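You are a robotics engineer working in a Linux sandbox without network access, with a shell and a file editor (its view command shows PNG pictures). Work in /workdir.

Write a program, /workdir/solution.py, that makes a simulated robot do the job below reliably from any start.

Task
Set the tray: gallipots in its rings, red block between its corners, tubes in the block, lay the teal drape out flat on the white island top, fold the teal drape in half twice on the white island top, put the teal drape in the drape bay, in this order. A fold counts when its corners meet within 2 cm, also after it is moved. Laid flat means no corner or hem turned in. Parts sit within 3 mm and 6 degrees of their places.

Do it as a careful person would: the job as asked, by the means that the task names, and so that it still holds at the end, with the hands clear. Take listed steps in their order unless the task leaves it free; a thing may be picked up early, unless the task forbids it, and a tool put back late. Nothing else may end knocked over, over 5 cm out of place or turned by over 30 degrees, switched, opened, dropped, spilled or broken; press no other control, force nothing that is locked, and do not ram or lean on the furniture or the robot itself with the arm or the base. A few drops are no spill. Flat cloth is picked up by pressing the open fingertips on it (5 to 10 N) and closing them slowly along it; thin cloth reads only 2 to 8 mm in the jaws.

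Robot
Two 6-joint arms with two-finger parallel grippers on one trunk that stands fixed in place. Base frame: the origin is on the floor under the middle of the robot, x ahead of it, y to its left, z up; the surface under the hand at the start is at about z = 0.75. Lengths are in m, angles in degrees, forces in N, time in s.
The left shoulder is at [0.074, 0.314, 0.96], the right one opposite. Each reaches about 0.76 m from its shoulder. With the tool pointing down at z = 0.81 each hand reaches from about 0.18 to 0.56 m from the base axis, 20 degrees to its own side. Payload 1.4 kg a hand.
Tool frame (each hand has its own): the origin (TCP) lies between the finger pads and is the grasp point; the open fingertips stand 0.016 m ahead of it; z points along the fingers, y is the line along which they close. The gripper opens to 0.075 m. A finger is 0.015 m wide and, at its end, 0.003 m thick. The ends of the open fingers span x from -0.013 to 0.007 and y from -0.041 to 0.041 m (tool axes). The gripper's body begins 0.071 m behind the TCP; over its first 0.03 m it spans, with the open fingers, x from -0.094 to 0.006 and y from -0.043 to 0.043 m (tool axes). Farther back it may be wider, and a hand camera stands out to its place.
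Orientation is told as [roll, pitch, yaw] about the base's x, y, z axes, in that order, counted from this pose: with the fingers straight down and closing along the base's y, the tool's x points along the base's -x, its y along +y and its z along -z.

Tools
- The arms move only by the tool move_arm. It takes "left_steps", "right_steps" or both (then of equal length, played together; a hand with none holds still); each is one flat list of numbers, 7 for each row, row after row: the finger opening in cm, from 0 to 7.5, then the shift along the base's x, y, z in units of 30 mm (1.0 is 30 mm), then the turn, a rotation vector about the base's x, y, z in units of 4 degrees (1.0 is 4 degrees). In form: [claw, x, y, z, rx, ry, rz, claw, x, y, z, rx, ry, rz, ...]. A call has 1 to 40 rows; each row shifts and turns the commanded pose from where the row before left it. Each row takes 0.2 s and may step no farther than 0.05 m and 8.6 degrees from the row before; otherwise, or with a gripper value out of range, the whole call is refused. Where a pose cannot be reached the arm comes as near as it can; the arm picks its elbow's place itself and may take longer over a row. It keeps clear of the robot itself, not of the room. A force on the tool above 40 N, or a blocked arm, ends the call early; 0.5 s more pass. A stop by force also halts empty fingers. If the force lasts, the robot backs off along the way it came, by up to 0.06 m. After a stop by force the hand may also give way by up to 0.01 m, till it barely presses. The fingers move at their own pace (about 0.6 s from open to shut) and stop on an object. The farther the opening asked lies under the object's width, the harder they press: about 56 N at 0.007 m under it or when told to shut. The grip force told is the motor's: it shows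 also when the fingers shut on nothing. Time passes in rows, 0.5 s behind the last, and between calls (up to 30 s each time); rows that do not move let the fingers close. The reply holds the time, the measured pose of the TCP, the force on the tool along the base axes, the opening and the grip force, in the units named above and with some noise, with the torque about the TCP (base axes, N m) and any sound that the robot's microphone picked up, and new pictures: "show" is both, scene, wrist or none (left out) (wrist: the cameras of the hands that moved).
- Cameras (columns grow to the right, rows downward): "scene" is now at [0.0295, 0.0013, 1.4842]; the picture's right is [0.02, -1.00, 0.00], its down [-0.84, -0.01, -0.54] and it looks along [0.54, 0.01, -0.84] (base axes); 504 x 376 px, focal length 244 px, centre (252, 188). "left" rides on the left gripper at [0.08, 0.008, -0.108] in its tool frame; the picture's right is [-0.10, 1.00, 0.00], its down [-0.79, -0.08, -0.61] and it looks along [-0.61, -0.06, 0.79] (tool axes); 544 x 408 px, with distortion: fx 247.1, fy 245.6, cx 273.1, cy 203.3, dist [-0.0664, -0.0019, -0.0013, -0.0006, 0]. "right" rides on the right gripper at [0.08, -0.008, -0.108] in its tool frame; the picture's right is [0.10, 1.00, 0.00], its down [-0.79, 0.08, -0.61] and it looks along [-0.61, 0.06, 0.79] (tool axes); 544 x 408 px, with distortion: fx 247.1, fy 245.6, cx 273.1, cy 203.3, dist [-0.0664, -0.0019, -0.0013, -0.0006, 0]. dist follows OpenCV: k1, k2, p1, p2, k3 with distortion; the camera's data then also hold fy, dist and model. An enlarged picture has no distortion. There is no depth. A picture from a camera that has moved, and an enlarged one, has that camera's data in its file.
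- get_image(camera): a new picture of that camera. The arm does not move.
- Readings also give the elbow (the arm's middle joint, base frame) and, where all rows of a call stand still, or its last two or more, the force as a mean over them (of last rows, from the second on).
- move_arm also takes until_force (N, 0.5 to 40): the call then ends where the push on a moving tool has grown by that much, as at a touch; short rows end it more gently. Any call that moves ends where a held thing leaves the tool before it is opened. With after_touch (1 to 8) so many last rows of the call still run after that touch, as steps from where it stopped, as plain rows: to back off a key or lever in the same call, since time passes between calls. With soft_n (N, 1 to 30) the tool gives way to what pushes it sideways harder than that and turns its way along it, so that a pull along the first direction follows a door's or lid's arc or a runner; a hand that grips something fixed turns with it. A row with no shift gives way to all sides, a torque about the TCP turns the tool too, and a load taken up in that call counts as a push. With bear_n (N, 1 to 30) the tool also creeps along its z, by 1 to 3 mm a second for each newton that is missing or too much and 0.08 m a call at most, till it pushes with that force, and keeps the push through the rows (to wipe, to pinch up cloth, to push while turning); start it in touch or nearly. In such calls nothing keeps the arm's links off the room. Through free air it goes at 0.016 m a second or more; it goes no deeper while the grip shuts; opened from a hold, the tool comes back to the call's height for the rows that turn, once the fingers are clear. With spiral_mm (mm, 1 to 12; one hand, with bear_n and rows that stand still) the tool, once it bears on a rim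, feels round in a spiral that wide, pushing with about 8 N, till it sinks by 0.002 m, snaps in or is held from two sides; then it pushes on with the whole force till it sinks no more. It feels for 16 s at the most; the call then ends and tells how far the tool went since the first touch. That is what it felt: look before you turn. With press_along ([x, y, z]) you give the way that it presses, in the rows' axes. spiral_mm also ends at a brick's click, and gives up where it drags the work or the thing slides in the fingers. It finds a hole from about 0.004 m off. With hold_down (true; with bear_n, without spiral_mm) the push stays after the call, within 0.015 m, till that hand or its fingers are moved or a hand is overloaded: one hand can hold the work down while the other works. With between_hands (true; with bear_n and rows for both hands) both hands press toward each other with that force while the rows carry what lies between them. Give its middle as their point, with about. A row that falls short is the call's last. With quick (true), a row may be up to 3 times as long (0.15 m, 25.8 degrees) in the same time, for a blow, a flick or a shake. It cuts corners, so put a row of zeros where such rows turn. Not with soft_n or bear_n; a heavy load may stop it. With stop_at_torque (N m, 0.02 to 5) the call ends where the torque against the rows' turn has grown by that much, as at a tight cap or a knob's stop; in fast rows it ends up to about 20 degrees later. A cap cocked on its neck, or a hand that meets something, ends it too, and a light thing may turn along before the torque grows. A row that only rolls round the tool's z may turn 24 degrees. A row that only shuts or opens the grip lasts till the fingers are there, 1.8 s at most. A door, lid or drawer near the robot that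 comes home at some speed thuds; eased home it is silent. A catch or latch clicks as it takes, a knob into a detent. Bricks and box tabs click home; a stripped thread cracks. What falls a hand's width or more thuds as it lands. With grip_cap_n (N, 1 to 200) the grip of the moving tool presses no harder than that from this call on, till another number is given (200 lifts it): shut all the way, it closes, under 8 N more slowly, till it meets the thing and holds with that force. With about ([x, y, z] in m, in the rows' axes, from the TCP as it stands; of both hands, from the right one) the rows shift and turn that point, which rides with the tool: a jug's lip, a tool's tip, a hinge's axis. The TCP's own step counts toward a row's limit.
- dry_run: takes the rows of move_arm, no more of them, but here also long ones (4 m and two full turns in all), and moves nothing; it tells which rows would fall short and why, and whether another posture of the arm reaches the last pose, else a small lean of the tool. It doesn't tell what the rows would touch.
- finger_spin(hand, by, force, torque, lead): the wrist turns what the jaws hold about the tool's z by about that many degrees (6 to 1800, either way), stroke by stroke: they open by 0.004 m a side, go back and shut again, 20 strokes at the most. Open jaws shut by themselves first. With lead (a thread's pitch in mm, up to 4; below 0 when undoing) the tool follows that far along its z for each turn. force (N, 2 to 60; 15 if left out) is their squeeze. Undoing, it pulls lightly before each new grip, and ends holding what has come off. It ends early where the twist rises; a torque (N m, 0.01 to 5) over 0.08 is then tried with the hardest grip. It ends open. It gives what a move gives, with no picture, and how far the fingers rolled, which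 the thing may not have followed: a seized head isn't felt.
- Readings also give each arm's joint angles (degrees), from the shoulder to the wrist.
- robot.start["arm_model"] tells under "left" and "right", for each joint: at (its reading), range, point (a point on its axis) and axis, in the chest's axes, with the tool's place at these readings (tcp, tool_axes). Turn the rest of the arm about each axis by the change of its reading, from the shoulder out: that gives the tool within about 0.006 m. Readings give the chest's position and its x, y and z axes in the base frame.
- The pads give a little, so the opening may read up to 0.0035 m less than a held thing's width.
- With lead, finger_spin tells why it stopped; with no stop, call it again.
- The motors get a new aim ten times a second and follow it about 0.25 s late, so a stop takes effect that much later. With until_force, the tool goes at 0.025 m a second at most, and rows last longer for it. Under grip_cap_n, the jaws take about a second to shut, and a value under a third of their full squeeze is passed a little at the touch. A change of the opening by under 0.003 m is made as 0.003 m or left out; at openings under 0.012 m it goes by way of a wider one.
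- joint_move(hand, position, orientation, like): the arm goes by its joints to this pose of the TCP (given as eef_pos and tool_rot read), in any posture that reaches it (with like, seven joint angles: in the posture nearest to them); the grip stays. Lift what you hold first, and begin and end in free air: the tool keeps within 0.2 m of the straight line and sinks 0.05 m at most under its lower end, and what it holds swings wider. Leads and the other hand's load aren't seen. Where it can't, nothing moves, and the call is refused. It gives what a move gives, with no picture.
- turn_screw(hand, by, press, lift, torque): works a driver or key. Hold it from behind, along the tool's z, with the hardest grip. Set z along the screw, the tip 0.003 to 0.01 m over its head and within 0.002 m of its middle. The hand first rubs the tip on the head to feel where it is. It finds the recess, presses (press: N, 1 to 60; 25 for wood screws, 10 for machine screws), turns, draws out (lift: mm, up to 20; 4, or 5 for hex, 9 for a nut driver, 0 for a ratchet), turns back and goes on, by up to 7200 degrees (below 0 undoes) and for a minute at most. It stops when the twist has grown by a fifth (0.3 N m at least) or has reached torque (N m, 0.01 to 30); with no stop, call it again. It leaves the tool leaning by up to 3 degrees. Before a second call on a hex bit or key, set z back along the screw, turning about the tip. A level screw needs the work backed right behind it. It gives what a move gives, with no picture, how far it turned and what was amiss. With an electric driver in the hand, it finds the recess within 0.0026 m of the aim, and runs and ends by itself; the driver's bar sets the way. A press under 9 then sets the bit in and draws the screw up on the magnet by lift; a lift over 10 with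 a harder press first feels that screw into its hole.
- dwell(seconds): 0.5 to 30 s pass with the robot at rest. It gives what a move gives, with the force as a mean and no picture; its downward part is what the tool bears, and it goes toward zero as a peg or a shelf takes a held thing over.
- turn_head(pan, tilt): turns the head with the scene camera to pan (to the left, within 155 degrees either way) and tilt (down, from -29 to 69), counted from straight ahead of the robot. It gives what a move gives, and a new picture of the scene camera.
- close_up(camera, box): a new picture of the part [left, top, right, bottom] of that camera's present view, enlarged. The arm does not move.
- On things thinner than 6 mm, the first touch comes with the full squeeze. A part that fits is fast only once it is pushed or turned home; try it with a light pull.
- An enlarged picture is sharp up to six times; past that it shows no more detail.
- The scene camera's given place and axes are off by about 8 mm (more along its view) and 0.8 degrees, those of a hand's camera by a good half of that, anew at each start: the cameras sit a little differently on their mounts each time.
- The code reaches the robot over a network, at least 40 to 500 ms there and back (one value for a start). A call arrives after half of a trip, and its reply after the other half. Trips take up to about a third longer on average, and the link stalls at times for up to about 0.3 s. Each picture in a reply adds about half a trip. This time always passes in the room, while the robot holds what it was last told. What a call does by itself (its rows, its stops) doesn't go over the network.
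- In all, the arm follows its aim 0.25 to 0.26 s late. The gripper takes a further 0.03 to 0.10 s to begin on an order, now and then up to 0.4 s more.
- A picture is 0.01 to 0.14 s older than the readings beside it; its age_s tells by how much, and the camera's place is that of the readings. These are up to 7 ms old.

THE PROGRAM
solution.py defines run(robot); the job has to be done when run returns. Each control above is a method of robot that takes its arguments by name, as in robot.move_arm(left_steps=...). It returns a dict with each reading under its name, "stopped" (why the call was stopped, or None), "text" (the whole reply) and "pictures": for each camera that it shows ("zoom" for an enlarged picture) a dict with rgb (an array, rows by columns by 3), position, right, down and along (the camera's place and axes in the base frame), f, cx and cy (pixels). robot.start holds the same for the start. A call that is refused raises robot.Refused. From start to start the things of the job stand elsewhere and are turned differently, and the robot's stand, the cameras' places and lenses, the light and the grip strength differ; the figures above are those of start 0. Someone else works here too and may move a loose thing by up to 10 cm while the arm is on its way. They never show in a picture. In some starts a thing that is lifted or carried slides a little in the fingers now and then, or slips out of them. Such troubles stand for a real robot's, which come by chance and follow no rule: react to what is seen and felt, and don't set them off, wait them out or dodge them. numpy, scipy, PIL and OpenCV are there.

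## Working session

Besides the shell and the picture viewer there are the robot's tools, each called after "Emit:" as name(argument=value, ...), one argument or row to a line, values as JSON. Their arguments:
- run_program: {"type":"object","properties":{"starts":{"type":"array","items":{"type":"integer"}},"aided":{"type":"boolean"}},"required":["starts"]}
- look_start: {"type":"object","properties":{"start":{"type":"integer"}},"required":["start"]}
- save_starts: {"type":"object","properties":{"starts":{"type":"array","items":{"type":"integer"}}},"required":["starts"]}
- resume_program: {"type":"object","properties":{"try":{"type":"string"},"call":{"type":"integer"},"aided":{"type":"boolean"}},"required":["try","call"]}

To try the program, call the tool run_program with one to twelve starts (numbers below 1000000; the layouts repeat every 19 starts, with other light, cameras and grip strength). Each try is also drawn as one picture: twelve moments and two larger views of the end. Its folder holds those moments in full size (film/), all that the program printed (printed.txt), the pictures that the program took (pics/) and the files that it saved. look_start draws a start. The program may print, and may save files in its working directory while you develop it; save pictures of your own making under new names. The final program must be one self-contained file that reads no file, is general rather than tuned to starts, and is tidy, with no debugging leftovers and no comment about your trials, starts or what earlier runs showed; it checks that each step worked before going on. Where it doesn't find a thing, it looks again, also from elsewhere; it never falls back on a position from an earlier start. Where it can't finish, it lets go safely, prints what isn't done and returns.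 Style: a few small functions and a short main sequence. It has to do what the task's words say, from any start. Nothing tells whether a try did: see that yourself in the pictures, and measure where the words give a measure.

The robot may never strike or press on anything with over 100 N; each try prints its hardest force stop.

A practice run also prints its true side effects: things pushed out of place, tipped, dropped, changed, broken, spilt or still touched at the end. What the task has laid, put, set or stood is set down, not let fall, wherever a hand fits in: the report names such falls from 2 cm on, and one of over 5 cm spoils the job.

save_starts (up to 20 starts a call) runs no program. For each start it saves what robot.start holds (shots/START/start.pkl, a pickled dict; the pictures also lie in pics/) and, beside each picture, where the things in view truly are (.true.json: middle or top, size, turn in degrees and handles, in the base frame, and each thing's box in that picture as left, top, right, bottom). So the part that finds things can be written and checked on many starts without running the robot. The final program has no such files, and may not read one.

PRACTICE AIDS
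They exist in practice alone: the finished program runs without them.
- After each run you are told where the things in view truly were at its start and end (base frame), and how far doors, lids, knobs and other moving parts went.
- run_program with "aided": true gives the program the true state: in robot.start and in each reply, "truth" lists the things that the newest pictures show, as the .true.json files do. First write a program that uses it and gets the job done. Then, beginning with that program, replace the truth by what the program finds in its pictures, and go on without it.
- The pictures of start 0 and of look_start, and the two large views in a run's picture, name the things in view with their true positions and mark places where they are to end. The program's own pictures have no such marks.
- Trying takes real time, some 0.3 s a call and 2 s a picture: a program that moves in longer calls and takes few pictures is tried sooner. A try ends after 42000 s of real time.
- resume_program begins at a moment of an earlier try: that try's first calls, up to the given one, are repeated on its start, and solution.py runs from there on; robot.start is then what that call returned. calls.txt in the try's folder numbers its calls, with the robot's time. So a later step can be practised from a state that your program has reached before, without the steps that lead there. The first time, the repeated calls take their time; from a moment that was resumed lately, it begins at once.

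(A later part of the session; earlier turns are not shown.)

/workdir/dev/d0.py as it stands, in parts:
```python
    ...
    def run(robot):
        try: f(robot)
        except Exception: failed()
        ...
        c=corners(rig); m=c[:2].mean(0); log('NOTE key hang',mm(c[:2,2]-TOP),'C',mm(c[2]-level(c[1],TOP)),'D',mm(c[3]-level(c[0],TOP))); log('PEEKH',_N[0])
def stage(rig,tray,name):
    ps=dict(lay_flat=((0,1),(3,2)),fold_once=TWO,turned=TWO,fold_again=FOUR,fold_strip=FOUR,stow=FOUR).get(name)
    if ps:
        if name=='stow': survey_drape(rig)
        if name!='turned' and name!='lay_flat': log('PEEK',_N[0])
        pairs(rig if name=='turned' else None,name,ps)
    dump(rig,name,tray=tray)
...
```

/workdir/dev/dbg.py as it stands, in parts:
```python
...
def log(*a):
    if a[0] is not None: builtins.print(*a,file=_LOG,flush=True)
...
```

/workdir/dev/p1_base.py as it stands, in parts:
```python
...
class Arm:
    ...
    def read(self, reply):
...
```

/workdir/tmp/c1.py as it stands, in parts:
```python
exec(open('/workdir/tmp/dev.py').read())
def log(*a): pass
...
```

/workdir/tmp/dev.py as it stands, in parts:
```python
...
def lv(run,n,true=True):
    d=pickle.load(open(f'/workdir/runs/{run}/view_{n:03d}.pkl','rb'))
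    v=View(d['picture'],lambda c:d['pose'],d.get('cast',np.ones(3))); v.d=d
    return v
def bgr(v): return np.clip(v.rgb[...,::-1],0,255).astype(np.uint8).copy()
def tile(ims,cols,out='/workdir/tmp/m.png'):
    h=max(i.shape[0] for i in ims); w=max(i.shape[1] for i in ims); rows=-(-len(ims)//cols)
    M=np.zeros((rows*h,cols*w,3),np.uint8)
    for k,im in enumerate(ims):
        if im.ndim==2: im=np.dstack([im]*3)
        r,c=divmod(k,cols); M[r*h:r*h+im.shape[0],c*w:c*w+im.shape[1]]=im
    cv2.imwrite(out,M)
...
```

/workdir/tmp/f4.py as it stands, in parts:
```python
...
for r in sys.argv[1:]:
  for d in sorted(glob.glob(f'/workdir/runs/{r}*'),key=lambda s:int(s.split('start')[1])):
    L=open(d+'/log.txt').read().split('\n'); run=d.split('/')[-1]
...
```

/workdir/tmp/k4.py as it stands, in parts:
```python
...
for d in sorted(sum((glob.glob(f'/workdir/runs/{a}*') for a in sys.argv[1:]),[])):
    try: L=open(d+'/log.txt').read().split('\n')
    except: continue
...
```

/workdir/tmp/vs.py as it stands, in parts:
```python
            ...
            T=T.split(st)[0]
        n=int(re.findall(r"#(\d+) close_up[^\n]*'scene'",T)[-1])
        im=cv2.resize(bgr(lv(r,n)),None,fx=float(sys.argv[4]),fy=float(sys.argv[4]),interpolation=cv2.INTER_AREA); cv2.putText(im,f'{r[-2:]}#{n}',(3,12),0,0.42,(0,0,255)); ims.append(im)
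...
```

View /workdir/tmp/m.png

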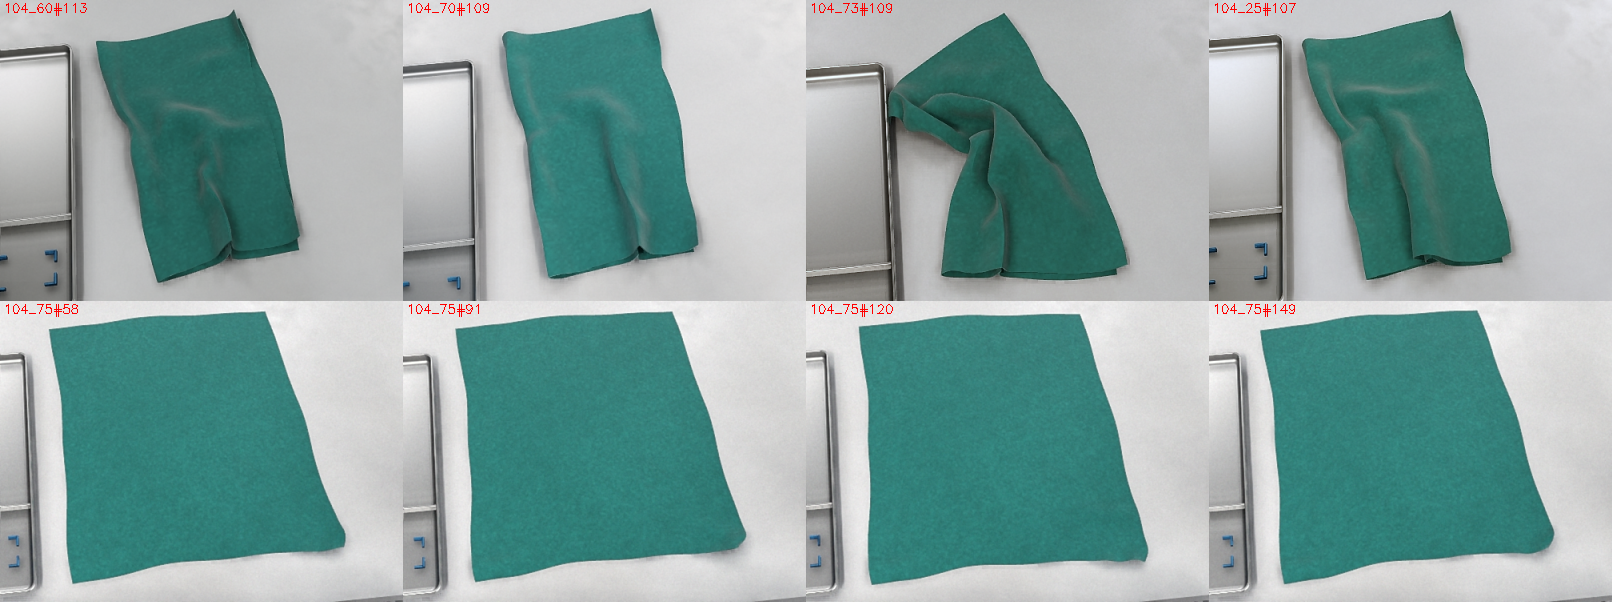

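```bash
cd /workdir && sed -i "s/^def stage(rig,tray,name):/def stage(rig,tray,name):\n    name='turned' if name=='turn_strip' else name/; s/pairs(rig if name=='turned' else None,name,ps)/pairs(None,name,ps)/; s/if name!='turned' and name!='lay_flat'/if name!='lay_flat'/" dev/d0.py; cat > tmp/v2.py <<'PY'
# v2.py cols scale marker k runs...   k-th head zoom after (k>0) or before (k<0) the first marker line
exec(open('/workdir/tmp/dev.py').read())
import re
cols,sc,mark,k=int(sys.argv[1]),float(sys.argv[2]),sys.argv[3],int(sys.argv[4]); ims=[]
for r in sys.argv[5:]:
  for d in sorted(glob.glob(f'/workdir/runs/{r}*')):
    L=open(d+'/log.txt').read().split('\n'); m=[i for i,l in enumerate(L) if re.search(mark,l)]
    if not m: continue
    z=[int(l.split()[0][1:]) for l in (L[m[0]:] if k>0 else L[:m[0]]) if 'close_up' in l and 'scene' in l]
    if len(z)<abs(k): continue
    n=z[k-1 if k>0 else k]; run=d.split('/')[-1]
    im=cv2.resize(bgr(lv(run,n)),None,fx=sc,fy=sc,interpolation=cv2.INTER_AREA); cv2.putText(im,f'{run.replace("start","")}#{n}',(3,12),0,0.42,(0,0,255)); ims.append(im)
tile(ims,cols)
PY
python3 tmp/v2.py 7 0.5 "DUMP turn" 1 100 101 104; grep -A14 "DUMP fold_once" runs/104_start73/log.txt | cut -c1-290
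```

```text
DUMP fold_once at call 95
#96 turn_head t=166.4 {'pan': -6, 'tilt': 58}
#97 close_up t=None {'camera': 'scene', 'box': [224, 165, 347, 256]}
#98 move_arm t=172.6 | l n=27 at [ 0.3012 -0.137   0.8064] err [-3.1  1.1  0.7][ 0.1  0.  -0.4  1.3 -0.6 -0.2] F[0.7 0.  0.6] w=0.0049 g=0.1 
#99 move_arm t=173.6 | l n=2 at [ 0.3042 -0.1368  0.7772] err [-0.   1.3 -0.6][ 0.1  0.2 -0.4  0.8  0.4 -0. ] F[-1.5  0.9  1.9] w=0.0049 g=0.0 
#100 move_arm t=175.6 | l n=7 at [ 0.3067 -0.1385  0.7683] err [ 2.5 -0.5  2.3][-0.2 -0.4  0.3 -0.5  0.2  0. ] F[-3.9  5.5  8.5] w=0.0042 g=0.1 
#101 move_arm t=180.8 | r n=23 at [ 0.4618 -0.288   0.8069] err [ 2.7  2.1 -0.5][ 0.3  0.   0.2 -1.   0.1  0.2] F[ 0.3 -0.5 -0.3] w=0.0046 g=0.0 
#102 move_arm t=181.8 | r n=2 at [ 0.4578 -0.2894  0.7785] err [-1.2  0.3 -1.2][-0.  -0.2  0.6 -0.5 -0.3 -0.1] F[2.9 0.2 1. ] w=0.0046 g=0.1 
#103 move_arm t=184.3 | r n=7 at [ 0.4629 -0.288   0.7691] err [3.8 2.  1.6][ 0.3  0.1 -0.5 -0.3  0.3  0.6] F[1.9 0.4 8.6] w=0.0038 g=0.0 
#104 move_arm t=189.4 | l n=21 at [ 0.5292 -0.0478  0.7629] err [-4.7 -4.9 -2.9][ 0.5 -0.1  0.9 -0.9 -0.6  0.4] F[-9.6  4.3  5.2] w=0.0038 g=0.0 | r n=21 at [ 0.3706 -0.1752  0.7683] err [ 4.4 -5.6  0.6][-0.4  0.2 -0.6  0.5  1.6  0. ] F[-2.5 -2.6  5.5] w=0.0038 g=0.0 
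#105 move_arm t=191.0 | l n=5 at [ 0.5299 -0.0494  0.8071] err [ 0.9 -1.4 -0.9][-0.   0.3 -0.3 -0.3 -0.3  0.3] F[-3.7  2.2 -0.9] w=0.0042 g=0.0 | r n=5 at [ 0.3719 -0.1739  0.814 ] err [1.1 2.  0.7][ 0.4  0.4 -0.8  0.6  0.3 -0. ] F[ 0.3  0.5 -2.3] w=0.0042 g=0.1 
#106 move_arm t=194.4 | r n=13 at [ 0.17   -0.5308  0.9393] err [ 0.1 -0.8 -0.5][ 0.1 -0.4  0.5 -0.8  0.3  0.1] F[ 0.5 -0.2 -1.4] w=0.0042 g=0.0 
#107 move_arm t=199.8 | l n=24 at [0.1717 0.5301 0.9448] err [1.5 0.  4.6][ 0.5 -0.9 -0.2  0.1  0.3  0.2] F[1.5 2.7 0.5] w=0.0042 g=0.0 
#108 turn_head t=200.9 {'pan': -6, 'tilt': 58}
#109 close_up t=None {'camera': 'scene', 'box': [204, 145, 311, 225]}
```

View /workdir/tmp/m.png

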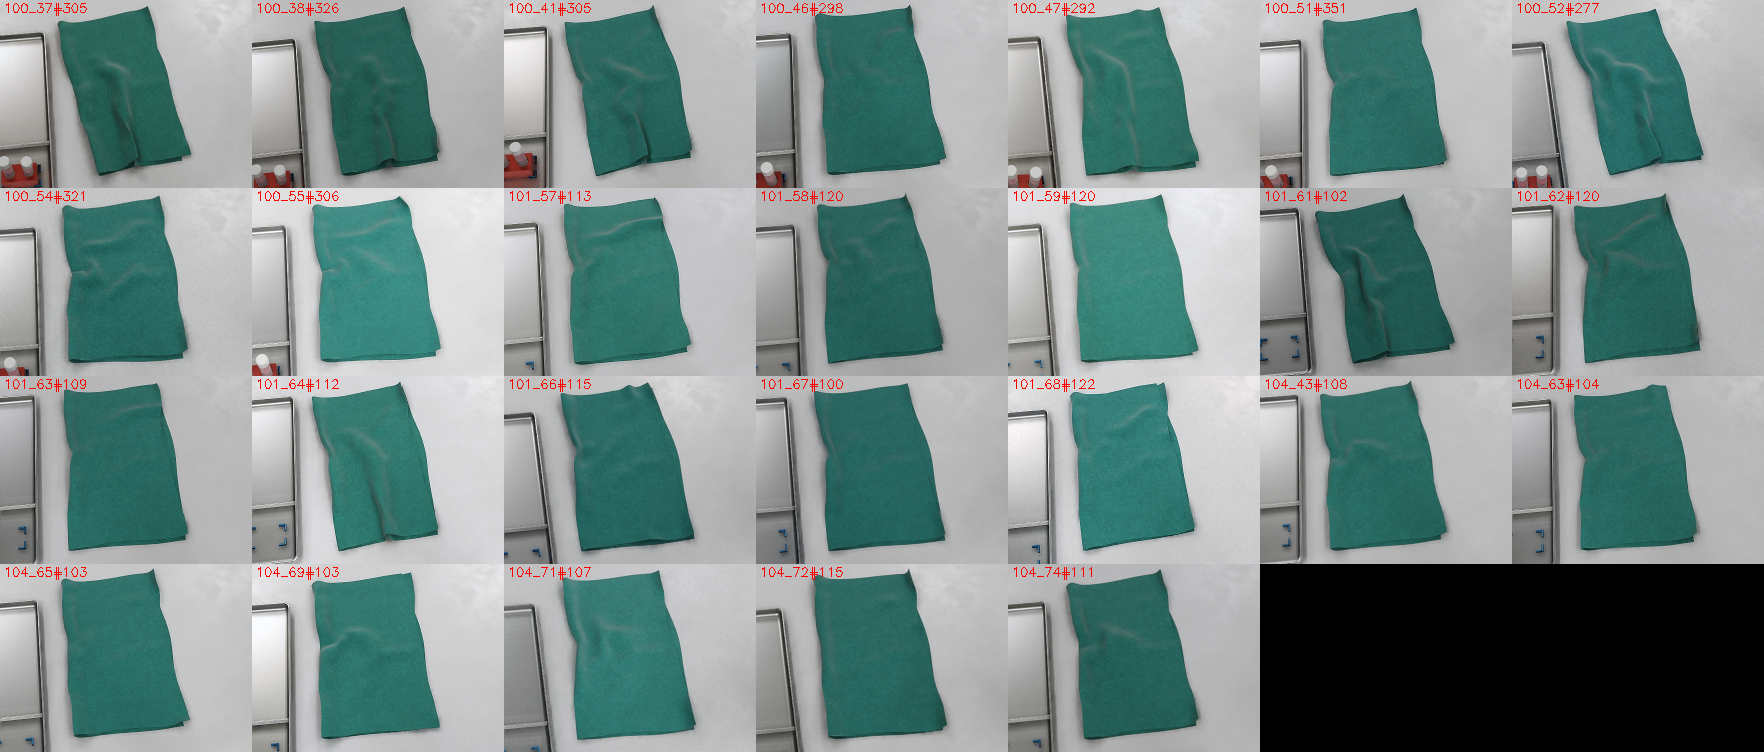

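```bash
cd /workdir && cat dev/p5_drape.py
```

```text
# ---------------------------------------------------------------- holding the drape by a hem

FINGER_END = 0.016
EMPTY = 0.0008                 # shut jaws that read less hold no cloth
TWO_LAYERS = (0.00205, 0.0036)  # what they read on two flat layers
BESIDE = 0.008                 # a hem is taken with one finger on it and one so far beside it
LEANS, ROLLS = np.arange(-36, 73, 6), np.arange(-42, 91, 6)
LOW_TILTS = [(lean, roll) for lean in range(0, 37, 6) for roll in (54, 48, 42)]


class Hold:
    """A hand's place on a hem, so far along it from a corner; `inward` points across the hem into the cloth."""

    def __init__(self, arm, corner, along, reach, inward, yaw=-90, lean=0):
        self.arm, self.corner, self.along, self.reach, self.inward = arm, corner, along, reach, inward
        self.yaw, self.lean, self.roll = yaw, lean, 0

    @property
    def tip(self):
        return placed(self.arm.pose, [0, 0, FINGER_END])

    def pose(self, tip, lean, roll):
        """The tool's pose, leaning along the hem and rolled inwards about it, with the fingertips there."""
        upright = hand_pose(tip, heading(self.inward) + self.yaw, lean)
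        axes = turn(np.cross(self.inward, UP) * np.radians(roll)) @ upright[:3, :3]
        return frame(tip - axes @ [0, 0, FINGER_END], axes)

    def place(self, corner):
        """Where the fingertips belong when the corner lies there."""
        return level(corner + (self.along + self.inward) * self.reach, TOP)

    def sight(self, view, doubt):
        """Finds the corner, and the hand's place on the hem, in a picture; tells whether both show."""
        points = teal_outline(view)
        corner = sight_corner(points, self.corner, self.along, self.inward, doubt) if self.reach else self.corner
        hem = None if corner is None else sight_hem(points, corner + self.along * self.reach, self.inward)
        if hem is not None:
            self.corner, self.hem = corner, level(hem, TOP)
        return hem is not None

    def ease(self, tips, roll, other, rolls=ROLLS, force=0):
        """The lean and roll nearest to the wanted ones that reach these places at ease beside the other arm."""
        best = (np.inf, None)
        for cost, *tilt in sorted((1.5 * abs(a - self.lean) + abs(b - roll), a, b) for a in LEANS for b in rolls):
            if cost >= best[0]:
                break
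            for tip in tips:
                cost += self.arm.strain(self.pose(tip, *tilt), other, force) / len(tips) if cost < best[0] else 0
            best = min(best, (cost, tilt), key=lambda option: option[0])
        if best[1] is None:
            raise Failed(f"the drape is out of the {self.arm.side} arm's reach")
        return best[1]


def look_at_hem(rig, hold, tilt):
    """Brings the hand over its place on the hem, and returns a picture that shows the corner."""
    arm = hold.arm
    for back, doubt in ((0.07, 0.04), (0.15, 0.12), (0.07, 0.04), (0.11, 0.04), (0.15, 0.04)):
        tip = level(hold.corner + hold.along * hold.reach + hold.inward * 0.01, TOP)
        away = unit(UP * 0.4 - hold.pose(tip, *hold.ease([tip], tilt, NO_BALLS))[:3, 2])
        over = tip + away * back
        rig.travel({arm: hold.pose(over, *hold.ease([tip + UP * 0.01, over], tilt, rig.hull_beside(arm)))})
        view = rig.look(arm)
        if hold.sight(view, doubt) and doubt < 0.05:
            return view
    raise Slipped("the drape's hem was not where it had been seen")


def scoop(rig, hold, bite):
    """Presses one fingertip on the cloth, so far from the hem, and sweeps the hem up against it with the other."""
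    arm, force = hold.arm, 10
    for bite in bite + np.array([0, 0.003, 0.006, 0.009]):
        arm.opening = opening = bite + BESIDE
        widths = np.r_[np.arange(opening, 0.0115, -0.005), 0]
        tilts = np.degrees(0.0006 / np.maximum(widths, 0.02))
        view, aim = look_at_hem(rig, hold, tilts[0]), bite + 0.0015
        for _ in range(4):
            tip = hold.hem + hold.inward * (aim - opening / 2)
            lean, _ = hold.ease([tip, tip + hold.inward * opening / 2], tilts[0], rig.hull_beside(arm), tilts[:1], force)
            lower = rig.press(arm, hold.pose(tip, lean, tilts[0]), force)
            view.refresh()
            hold.sight(view, 0.04)
            off = (hold.tip - hold.hem) @ hold.inward + opening / 2 - bite
            log('NOTE press', arm.side, round(lower, 4), 'lean', lean, 'off', round(off, 4), 'J3', round(np.degrees(arm.angles[2])))
            if abs(lower) < 0.004 and abs(off) < 0.002:
                break
            aim -= np.clip(off, -0.003, 0.003) * (abs(lower) < 0.004)
        inner = level(hold.tip + hold.inward * opening / 2, TOP)
        poses = [hold.pose(inner - hold.inward * max(width, 0.003) / 2, lean, tilt) for width, tilt in zip(widths, tilts)]
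        if rig.play({arm: arm.aims(poses[1:], -force * UP)}, {arm: widths[1:]}):
            rig.grip([arm], 0)
        poses = [shifted(pose, UP * 0.012) for pose in poses]
        rig.move({arm: poses[-1:]}, speed=0.05, learn=False)
        hold.taken = (inner - hold.hem) @ hold.inward
        log('NOTE scoop', arm.side, arm.width, 'taken', round(hold.taken, 4), 'reach', round((inner - hold.corner) @ hold.along, 4))
        if arm.width > EMPTY:
            hold.reach, hold.start, hold.lean = (inner - hold.corner) @ hold.along, inner, lean
            return
        rig.play({arm: arm.aims(poses[::-1], np.zeros(3))}, {arm: widths[::-1]})
        rig.move({arm: [shifted(poses[0], UP * 0.04)]})
    raise Failed("the drape's hem could not be picked up")


def gather(rig, hold, slant):
    """Sets a fingertip on the table on either side of a corner, and shuts them on all its layers."""
    arm, force = hold.arm, 9
    for hold.reach in hold.reach + np.array([0, 0.003, 0.006]):
        arm.opening, hold.lean = min(OPEN, 3 * hold.reach + 0.022), 6
        view, hold.lean = look_at_hem(rig, hold, 0), slant
        for _ in range(4):
            lean, _ = hold.ease([hold.place(hold.corner)], 0, rig.hull_beside(arm), [0], force)
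            lower = rig.press(arm, hold.pose(hold.place(hold.corner), lean, 0), force)
            view.refresh()
            hold.sight(view, 0.04)
            if max(abs(lower), apart(hold.tip, hold.place(hold.corner))) < 0.004:
                break
        pose, hold.start = hold.pose(level(hold.tip, TOP), lean, 0), level(hold.tip, TOP)
        widths = np.r_[np.arange(arm.opening - 0.008, 0.0115, -0.008), 0]
        if rig.play({arm: arm.aims([pose] * len(widths), -force * UP)}, {arm: widths}):
            rig.grip([arm], 0)
        log('NOTE key gather', arm.side[0], arm.width, 'lean', lean, ((hold.tip - hold.corner) @ np.c_[hold.inward, hold.along] * 1000).round())
        taken = (hold.tip - hold.corner) @ (hold.inward + hold.along) / 2
        rig.move({arm: [shifted(pose, UP * 0.012)]}, speed=0.05, learn=False)
        if arm.width > EMPTY:
            hold.reach, hold.taken, hold.lean = taken, taken, lean
            return
        rig.grip([arm], OPEN)
        rig.move({arm: [shifted(pose, UP * 0.05)]})
    raise Failed("the drape's corner could not be picked up")


def lower_finger(hold, tilt, along, inward, up, opening=OPEN):
    """The pose of the rolled hand that has its lower fingertip so far along, inwards and up from the corner."""
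    across = hold.inward * np.cos(np.radians(tilt[1])) + UP * np.sin(np.radians(tilt[1]))
    tip = level(hold.corner, TOP + up) + hold.along * along + hold.inward * inward
    return hold.pose(tip + across * (opening / 2 + 0.003), *tilt)


def easiest_tilt(rig, hold, steps):
    """The least strain with which the lower finger takes these steps, and the lean and roll for it."""
    other = rig.hull_beside(hold.arm) - [0, 0, 0, 0.005]
    return min((max(hold.arm.strain(lower_finger(hold, tilt, *step), other) for step in steps)
                + 0.1 * abs(tilt[0] - 24) - tilt[1], tilt) for tilt in LOW_TILTS)


def face_corner(rig, hold, last_step):
    """Sets the lower finger on the top in front of the corner, and finds the corner from there."""
    arm, points, beside = hold.arm, survey_drape(rig), (0.01, -0.028)
    arm.opening, hold.corner = OPEN, points[(points @ (hold.along + hold.inward)).argmin()]
    _, tilt = easiest_tilt(rig, hold, [(*beside, 0), last_step])
    log('PEEK', _N[0]); log('NOTE trace', arm.side[0], tilt, mm(hold.corner[:2]))
    rig.travel({arm: lower_finger(hold, tilt, *beside, 0.05)})
    rig.feel_top(arm, lower_finger(hold, tilt, *beside, 0), 4)
    seen = sight_corner(teal_outline(rig.look(arm)), hold.corner, hold.along, hold.inward, 0.05)
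    hold.corner = hold.corner if seen is None else seen


def slip_under(rig, hold, holder, depth, space):
    """Slips the lower finger under the hem beside the hand that holds it up; tells whether cloth covers it now."""
    arm, (far, aside) = hold.arm, (holder.tip - hold.corner) @ np.c_[hold.along, hold.inward]
    ways = []
    for along in far - space - np.array([0, 0.006, 0.015, 0.025, 0.035]):
        hem = (aside - holder.taken) * along / far
        steps = [(along, hem - 0.028, 0.015), (along, hem - 0.01, 0.006), (along, hem + depth + 0.004, 0.006)]
        strain, tilt = easiest_tilt(rig, hold, steps)
        ways.append((strain - 1500 * along, tilt, steps))
    _, tilt, steps = min(ways)
    hold.lean, hold.roll = tilt
    log('NOTE trace in', mm([far, aside, far - steps[0][0]]), tilt)
    if rig.move({arm: [shifted(arm.pose, UP * 0.015), *(lower_finger(hold, tilt, *step) for step in steps)]}, 0.08, learn=False):
        return False
    view = rig.look(arm)
    log('PEEKE', _N[0])
    finger = [[(0, np.copysign(y, -arm.pose[2, 1]), 0.008) for y in np.linspace(0.035, 0.045, 11)]]
    return view.sample(teal_mask(view).astype(np.float32), placed(arm.pose, finger)).min() > 0.5


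def raised(hold, height):
    """Where a hand holds its corner up so that the hem slopes down to the other corner."""
    return hold.start + hold.along * height ** 2 / 0.2 + UP * height


def run_to_corner(rig, hold, steps):
    """Runs the lower finger along under the hem, and shuts the jaws on the corner; tells whether they hold two layers."""
    arm, (_, tilt) = hold.arm, easiest_tilt(rig, hold, [steps[0], steps[-1]])
    halfway = lower_finger(hold, np.mean([tilt, (hold.lean, hold.roll)], 0), 0.06, steps[0][1] + 0.006, 0.001)
    poses, (hold.lean, hold.roll) = [lower_finger(hold, tilt, *step) for step in steps], tilt
    if rig.move({arm: [halfway, poses[0]]}, speed=0.05, push=-1.5 * UP):
        return False
    log(TRUTH and log('PEEKC', rig.look(arm).n) or None)
    if rig.play({arm: arm.aims(poses, np.zeros(3))}, {arm: [step[3] for step in steps]}):
        rig.grip([arm], 0)
    log('NOTE key traced', arm.side[0], arm.width); peek(rig, arm); pairs(rig, 't')
    return TWO_LAYERS[0] < arm.width < TWO_LAYERS[1]


def take_corner(rig, hold, holder, lift, space):
    """Takes a corner by its faces, while the other hand holds the hem up so high and so far from where the finger enters."""
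    for height, depth in ((lift, 0.028), (lift + 0.008, 0.032)):
        steps = [(0.02, depth, 0.007 * (1 - width / OPEN), width) for width in (*np.arange(OPEN, 0.012, -0.01), 0)]
        carry(rig, {holder: [raised(holder, height)]}, speed=0.08)
        face_corner(rig, hold, steps[-1])
        if slip_under(rig, hold, holder, depth, space) and run_to_corner(rig, hold, steps):
            hold.reach, hold.taken, hold.start = 0.023, 0.014, level(hold.tip, TOP)
            return
        log('NOTE key missed')
        hold.arm.opening = max(hold.arm.opening, 0.02)
        carry(rig, {hold: hold.tip + np.array([[0, 0.005], [0.045, 0.01], [0.045, 0.07]]) @ [-hold.inward, UP]}, speed=0.06)
        rest(rig, [hold.arm])
    raise Slipped("the drape's corner could not be taken between the fingers")


def carry(rig, ways, tilts=None, speed=0.12, push=(0, 0, 0)):
    """Takes the fingertips of each hold through its points, all in step; tilts holds yaw, lean and roll for each."""
    last, paths = {hold: hold.tip for hold in ways}, {hold.arm: [] for hold in ways}
    hulls = {arm: arm.hull(arm.angles + arm.offsets) for arm in rig.arms}
    for index, ends in enumerate(zip(*ways.values())):
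        count = int(max(np.linalg.norm(end - last[hold]) for hold, end in zip(ways, ends)) / (0.6 * speed)) + 1
        for hold, tilt in zip(ways, np.broadcast_to(tilts[index], (2, 3)) if tilts else []):
            hold.yaw, hold.lean, hold.roll = tilt
        for tips in np.linspace(list(last.values()), ends, count + 1)[1:]:
            for hold, tip in zip(ways, tips):
                arm, other = hold.arm, hulls[rig.other(hold.arm)]
                pose = hold.pose(tip, *hold.ease([tip], hold.roll, other))
                paths[arm].append(pose)
                hulls[arm] = arm.hull(arm.solve(pose)[0] + arm.offsets)
        last = dict(zip(ways, ends))
    if rig.move(paths, speed=speed, push=push) or any(hold.arm.opening == 0 and hold.arm.width < EMPTY for hold in ways):
        raise Slipped("the drape slipped out of the fingers")


def let_go(rig, ends, opening=0.06, stroke=()):
    """Opens the fingers at these places just over the top, so that the hem unrolls, and withdraws by way of a stroke."""
    rig.settle({hold.arm: shifted(hold.arm.pose, end - hold.tip) for hold, end in ends.items()}, 0.0015, 2)
    log(note_release(rig, ends))
    arms = [hold.arm for hold in ends]
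    rig.grip(arms, opening, round(opening / 0.02))
    way = np.array([*stroke, (0.03, 0.09)] if stroke else [(0, 0.06), (0, 0.11)])
    carry(rig, {hold: level(hold.tip, TOP) + way @ [hold.inward, UP] for hold in ends}, speed=0.06 if stroke else 0.12)
    rest(rig, arms)


def rest(rig, arms):
    for arm in arms[::-1]:
        rig.travel({arm: rest_pose(arm)})


# ---------------------------------------------------------------- sliding the drape under the fingertips

def touch_cloth(rig, arm, point, force, lean=0, opening=0.012, yaw=None):
    """Presses the fingertips on the cloth, and returns the hand's place."""
    tip = level(point, CLOTH)
    hold = Hold(arm, tip, toward(90), 0, toward(0), arm.bearing(tip) if yaw is None else yaw, lean)
    pose = hold.pose(tip, *hold.ease([tip, tip + UP * 0.04], 0, rig.hull_beside(arm), [0], force))
    arm.opening = opening
    rig.travel({arm: shifted(pose, UP * 0.04)})
    rig.feel_top(arm, pose, force)
    return hold


def lift_fingers(rig, holds):
    carry(rig, {hold: hold.tip + np.outer([0.012, 0.045], UP) for hold in holds}, speed=0.08)


def slide_cloth(rig, arm, point, shift):
    """Presses the fingertips on the cloth and slides it along."""
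    hold = touch_cloth(rig, arm, point, 5)
    end, way = hold.tip + shift, unit(shift)
    for lead in (0, 1, 1):
        short = (end - hold.tip) @ way
        if short > 0.002:
            carry(rig, {hold: [end + way * short * lead]}, speed=0.04, push=5 * (0.5 * way - UP))
    lift_fingers(rig, [hold])


# ---------------------------------------------------------------- spreading, folding and stowing the drape

def within_reach(rig):
    """The ends of the drape's near hem, after they have been pushed clear of the robot."""
    for _ in range(3):
        left, right = near_hem(survey_drape(rig))
        across = unit(left - right)
        ends = [(rig.left, left, -across), (rig.right, right, across)]
        close = [(arm, end, along) for arm, end, along in ends if end[0] < 0.258]
        for arm, end, along in close:
            slide_cloth(rig, arm, end + np.cross(across, UP) * 0.05 + along * 0.05, toward(0) * (0.28 - end[0]))
            rest(rig, [arm])
        if not close:
            return left, right
    raise Failed("the drape's hem lies too near the robot")


def spread(rig, tray):
    """Lifts the drape by its near hem till it hangs free, swings it out and lays it down towards the robot."""
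    left, right = within_reach(rig)
    across = unit(left - right)
    inward = np.cross(across, UP)
    holds = [Hold(rig.left, left, -across, 0.015, inward), Hold(rig.right, right, across, 0.015, inward)]
    for hold in holds:
        scoop(rig, hold, 0.0365)
    high = DRAPE[0] - holds[0].taken + V('clear', 0.045)
    carry(rig, {hold: [hold.start + inward * 0.1 + UP * 0.17, hold.start + inward * 0.12 + UP * high] for hold in holds},
          [(-90, 0, 20), (-90, 0, 60)])
    rim = placed(tray, TRAY_RIM).min(0)
    corner = level([max(0.262, rim[0] - 0.017), rim[1] - 0.037], TOP)
    span, run = DRAPE[1] + 0.006 - holds[0].reach - holds[1].reach, 0.625 - corner[0]
    for hold in holds:
        hold.inward, hold.lean = toward(0), 0
    ends = {hold: corner + [hold.taken, -holds[0].reach - aside, 0] for hold, aside in zip(holds, (0, span))}
    carry(rig, {hold: [end + [run - 0.135, 0, high]] for hold, end in ends.items()}, [(-90, 0, 75)])
    rig.call("dwell", seconds=1.5)
    log(hang(rig))
    path = np.array([[run, 0, high], [run, 0, high - V('drop', 0.026)], [run, 0, high - 0.07], [run - 0.025, 0, run - 0.025],
                     [0.2, 0, 0.225], [0.04, 0, 0.07]])
    carry(rig, {hold: end + path for hold, end in ends.items()}, [(-90, 0, roll) for roll in (75, 75, 75, 70, 45, 36)], speed=0.23)
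    ends = {hold: end + [0.006, 0, 0.028] for hold, end in ends.items()}
    carry(rig, {hold: [end] for hold, end in ends.items()}, speed=0.08)
    let_go(rig, ends)


def smooth(rig, corners):
    """Draws the last two of the corners outwards where a ridge keeps a side short."""
    for other, end, beside in (corners[[0, 3, 2]], corners[[1, 2, 3]]):
        way, short = unit(end - other), DRAPE[0] - np.linalg.norm(end - other)
        if short > 0.012:
            slide_cloth(rig, rig.right, end - way * 0.06 + unit(beside - end) * 0.045, way * min(short - 0.004, 0.05))
    rest(rig, [rig.right])


def lay_flat(rig, tray):
    for _ in range(4):
        spread(rig, tray)
        for order in (1, -1, None):
            points = survey_drape(rig)
            log('PEEK', _N[0]); corners()
            if has_size(points, DRAPE, 0.015):
                log('NOTE key blunt', np.array(blunt_corners(points)).astype(int))
                if not any(blunt_corners(points)):
                    return
                break
            if order:
                log('NOTE key smooth', order)
                smooth(rig, four_corners(points)[::order])
    raise Failed("the drape would not lie flat")


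def near_holds(rig, reach, yaw=-90):
    left, right, far_right, far_left = four_corners(survey_drape(rig))
    way = unit(far_left + far_right - left - right)
    across = np.cross(way, UP)
    return [Hold(*place, reach, way, yaw) for place in zip(rig.arms, (left, right), (across, -across))]


def landing_places(free, leads):
    """Where the fingertips let go for the held corners to fall on the free ones."""
    return {hold: level(corner, TOP) + hold.along * (hold.reach + slack) - hold.inward * (hold.taken + lead)
            for (hold, corner), (slack, lead) in zip(free.items(), leads)}


def sight_free(view, hold, free, views, doubt=0.06):
    """Looks for the free corner on which this hold is to land; one that has not been seen yet is taken to move with it."""
    corner = sight_corner(teal_outline(view), free[hold], hold.along, -hold.inward, doubt)
    log(note_free(hold, corner, free))
    if corner is not None:
        views[hold], shift = view, corner - free[hold]
        for other in set(free) - set(views) | {hold}:
            free[other] = free[other] + shift


def fold(rig, holds, length, far, tilts, leads, height):
    """Lifts the held corners till the far ones are drawn within reach, and turns them over; returns where to let go."""
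    way, near = holds[0].inward, np.mean([hold.corner[0] for hold in holds])
    taken = np.mean([hold.taken for hold in holds])
    ahead, half, high = 0.25 - near - taken, length / 2 - 0.018 - taken, length + 0.325 - taken - far
    rise = np.outer([0, ahead, ahead, ahead + 0.03], way) + np.outer([0.06, half, high, half], UP)
    carry(rig, {hold: hold.start + hold.along * 0.003 + rise for hold in holds}, tilts[:4])
    free, views = {hold: hold.corner + way * (far - near) for hold in holds}, {}

    def close_in(stages, tilts=None, speed=0.08):
        carry(rig, {hold: end + np.array(stages) @ [-way, UP] for hold, end in landing_places(free, leads).items()}, tilts, speed)
    for stage in (None, (0.5, 0.7), (0.27, 0.5)):
        if stage:
            close_in([half * np.array(stage)], speed=0.1)
        for hold in holds[::-1]:
            sight_free(rig.look(hold.arm), hold, free, views)
    if V('feel', length < 0.4):
        close_in([(0.03, height + 0.015), (0.02, height)], tilts[4:])
        for hold in holds:
            pose = hold.arm.pose
            log('NOTE key felt', hold.arm.side[0], mm(hold.tip[2] - TOP)); before = hold.arm.offsets
            rig.feel_top(hold.arm, shifted(pose, UP * (TOP + 0.006 - hold.tip[2])), 4)
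            rig.move({hold.arm: [pose]}, speed=0.05, learn=False)
            log('NOTE key felt', mm((hold.arm.pose - hold.arm.true_tool(hold.arm.angles, hold.arm.told, before))[:3, 3]))
            if hold in views:
                views[hold].refresh()
                sight_free(views[hold], hold, free, views)
            log(None); was = free[hold]
            sight_free(rig.look(hold.arm), hold, free, views, 0.016)
            log('NOTE key again', mm((free[hold] - was)[:2])); log('PEEKF', _N[0])
        close_in([(0, height)])
    else:
        close_in([(0.02, height + 0.02), (0, height)], tilts[4:])
    log(FREE.__setitem__(0, free))
    return {hold: end + UP * height for hold, end in landing_places(free, leads).items()}


def check_size(rig, sides, fault):
    if not has_size(survey_drape(rig), sides, V('play', 0.025)):
        raise Failed(fault)


def flip_hem(rig, spot, way, clear):
    """Pins the cloth with one fingertip, and opens the other one along it to push a turned hem over."""
    arm, force, widths = rig.left if spot[1] > -0.08 else rig.right, 7, np.linspace(0.015, OPEN, 13)
    hold, tilts = Hold(arm, spot, np.cross(way, UP), 0, way), np.degrees(clear / widths)
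    lean, _ = hold.ease([spot, spot + way * 0.06], tilts[-1], rig.hull_beside(arm), tilts[-1:], force)
    poses = [hold.pose(level(spot, CLOTH) + way * width / 2, lean, tilt) for width, tilt in zip(widths, tilts)]
    arm.opening = widths[0]
    rig.travel({arm: shifted(poses[0], UP * 0.04)})
    rig.feel_top(arm, poses[0], force)
    rig.play({arm: arm.aims(poses[1:], -force * UP)}, {arm: widths[1:]})
    log(TRUTH and log('PEEKL', rig.look(arm).n) or None)
    carry(rig, {hold: level(hold.tip, CLOTH) + np.array([[0, 0.007], [0.02, 0.009], [0.02, 0.05]]) @ [way, UP]}, speed=0.05)
    rest(rig, [arm])


def unroll_hem(rig):
    """Turns the hem of the folded drape's upper half out, wherever it has stayed turned back."""
    for share, clear in ((30, 0.0015), (85, 0.0008), (50, 0.0003), (15, 0), (70, -0.0005), (30, -0.001), (None, None)):
        view, points = picture_drape(rig)
        corners = four_corners(points)
        lip, way = turned_hem(view, corners), unit([-1, -1, 1, 1] @ corners)
        if not len(lip):
            return
        log('NOTE key lip', len(lip)); log('PEEK', _N[0]); pairs(None, 'key')
        if share:
            asides, backs = ((lip - corners[3]) @ np.c_[np.cross(way, UP), -way]).T
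            aside = np.percentile(asides, share, method="nearest")
            back = np.percentile(backs[np.abs(asides - aside) < 0.02], 85) + 0.028
            flip_hem(rig, corners[3] + np.cross(way, UP) * np.clip(aside, 0.025, DRAPE[1] - 0.025) - way * back, way, clear)
    raise Failed("the drape's hem stays turned back")


def fold_once(rig, tray):
    holds = near_holds(rig, 0.015)
    for hold in holds[::-1]:
        scoop(rig, hold, V('bite', 0.0335))
    tilts = [(-90, 0, 0)] * 4 + [[(-90, V('lean', 30), roll), (-90, 0, roll)] for roll in (-18, -30)]
    let_go(rig, fold(rig, holds, DRAPE[0], max(0.46, tray[0, 3] + 0.145), tilts, V('leads1', [(0.003, 0.008), (0.001, 0.002)]), V('height', 0.027)))
    unroll_hem(rig)
    check_size(rig, DRAPE / [2, 1], "the corners of the first fold do not meet")


def right_rim(tray):
    return placed(tray, TRAY_RIM)[:, 1].min()


def turn_strip(rig, tray):
    """Turns the folded drape to the right by a quarter, sliding it under the fingertips of both hands."""
    corners, rim = four_corners(survey_drape(rig)), right_rim(tray)
    turned = heading(max([[1, -1, -1, 1], [-1, -1, 1, 1]] @ corners, key=np.linalg.norm)) - 90
    knots = np.array([[*corners.mean(0)[:2], turned], [0.43, rim - 0.232, -30], [0.47, rim - 0.21, -60], [0.5, rim - 0.165, -96]])
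    knots = knots[[True, *(knots[1:3, 2] < turned), True]]
    path = np.vstack([knots[0], *(np.linspace(a, b, 4)[1:] for a, b in zip(knots, knots[1:]))])
    lefts, rights = np.swapaxes([placed(upright(level(place, CLOTH), place[2]), [[-0.078, 0.03, 0], [0.06, -0.125, 0]])
                                 for place in path], 0, 1)
    left = touch_cloth(rig, rig.left, lefts[0], 4, 30, 0.004)
    right = touch_cloth(rig, rig.right, rights[0], 4, 12, 0.004, V('turn_yaw', 75))
    tilts = [[(left.yaw, 30, 0), (right.yaw + angle, 12, 0)] for angle in path[1:, 2] - path[0, 2]]
    carry(rig, {left: lefts[1:], right: rights[1:]}, tilts, 0.08, -4 * UP)
    lift_fingers(rig, [left, right])
    rest(rig, rig.arms)
    check_size(rig, DRAPE[::-1] / [1, 2], "the first fold came apart as the drape was turned")


def take_end(rig):
    """Takes both corners at the near end of the strip by their faces: each hand holds the end up for the other."""
    holds = left, right = near_holds(rig, 0.012, -45)
    corners, right.yaw = [hold.corner for hold in holds], 90
    gather(rig, left, V('slant', 30))
    carry(rig, {left: [raised(left, height) for height in (0.02, 0.035, 0.048)]}, [(-55, 42, 0), (-72, 42, 0), (-90, 48, 0)], 0.1)
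    take_corner(rig, right, left, V('lift', 0.055), 0.04)
    carry(rig, {left: [raised(left, 0.035), raised(left, 0.012) - left.inward * 0.008],
                right: [raised(right, 0.025), raised(right, 0.04)]},
          [[(-70, 36, 0), (90, 36, 30)], [(-45, 30, 0), (90, 48, 6)]], 0.08)
    let_go(rig, {left: left.tip}, 0.05)
    log(pairs(rig, 'g'))
    left.yaw = -90
    take_corner(rig, left, right, 0.044, 0.048)
    for hold, corner in zip(holds, corners):
        hold.corner, hold.start = corner, hold.place(corner)
    return holds


def fold_again(rig, tray):
    corners = four_corners(survey_drape(rig))
    near, left = min(0.43, tray[0, 3] + 0.11), min(right_rim(tray) / 2 - 0.115, -0.11)
    slide_cloth(rig, rig.right, corners.mean(0), [near - corners[:2, 0].min(), left - corners[0, 1], 0])
    rest(rig, [rig.right])
    tilts = [[(-90, 24, roll), (90, 24, roll)] for roll in (24, 0, 0, 0, -24, -36)]
    ends = fold(rig, take_end(rig), DRAPE[1], 0.46, tilts, V('leads2', [(0.008, 0.028), (-0.004, 0.014)]), 0.018)
    let_go(rig, ends, 0.04, [(0.02, 0.022), (0.035, 0.037)])
    check_size(rig, DRAPE[::-1] / 2, "the corners of the second fold do not meet")


def press_crease(rig):
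    """Presses the open fingertips on the crease, all along it."""
    points = survey_drape(rig)
    left, right = four_corners(points)[:2]
    along, last = unit(right - left), apart(left, right) - OPEN - 0.016
    for start in (0, 0.025, 0.05, last):
        spot = left + along * (start + OPEN / 2 + 0.008)
        edge = sight_hem(points, spot, np.cross(UP, along))
        spot = (spot if edge is None else edge) + np.cross(UP, along) * 0.008
        lift_fingers(rig, [touch_cloth(rig, rig.right, spot, 8, opening=OPEN, yaw=heading(along) + 90)])
    rest(rig, [rig.right])


def stow(rig, tray):
    """Slides the packet beside the bay, and draws it over the rim by the corner where its creases meet."""
    if V('press', True):
        press_crease(rig)
    corners = four_corners(survey_drape(rig))
    log(pairs(None, 'key p', FOUR))
    slide_cloth(rig, rig.right, corners.mean(0), level(placed(tray, BAY + [-0.01, -0.2, 0]), CLOTH) - corners[0])
    rest(rig, [rig.right])
    hold = near_holds(rig, V('stow_reach', 0.014), -45)[0]
    log(pairs(None, 'key s', FOUR))
    gather(rig, hold, 42)
    log(pairs(rig, 'key h', FOUR))
    path = placed(tray, BAY + [[0.035, -0.19, 0.04], [0.07, -0.125, 0.05], [0.045, -0.02, 0.04], [0.005, 0.062, 0.03],
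                               [-0.06, 0.096, 0.014]])
    carry(rig, {hold: path}, [(yaw, 24, 0) for yaw in (-58, -78, -74, -65, -54)], 0.08)
    log(pairs(rig, 'key c', FOUR))
    let_go(rig, {hold: path[-1]})
    points = placed(np.linalg.inv(tray), survey_drape(rig)) - BAY
    log('NOTE key bay', mm(points.min(0)[:2]), mm(points.max(0)[:2])); pairs(None, 'key b', FOUR)
    if np.abs(points[:, :2]).max() > BAY_HALF + 0.02:
        raise Failed("the drape does not lie within its bay")
```

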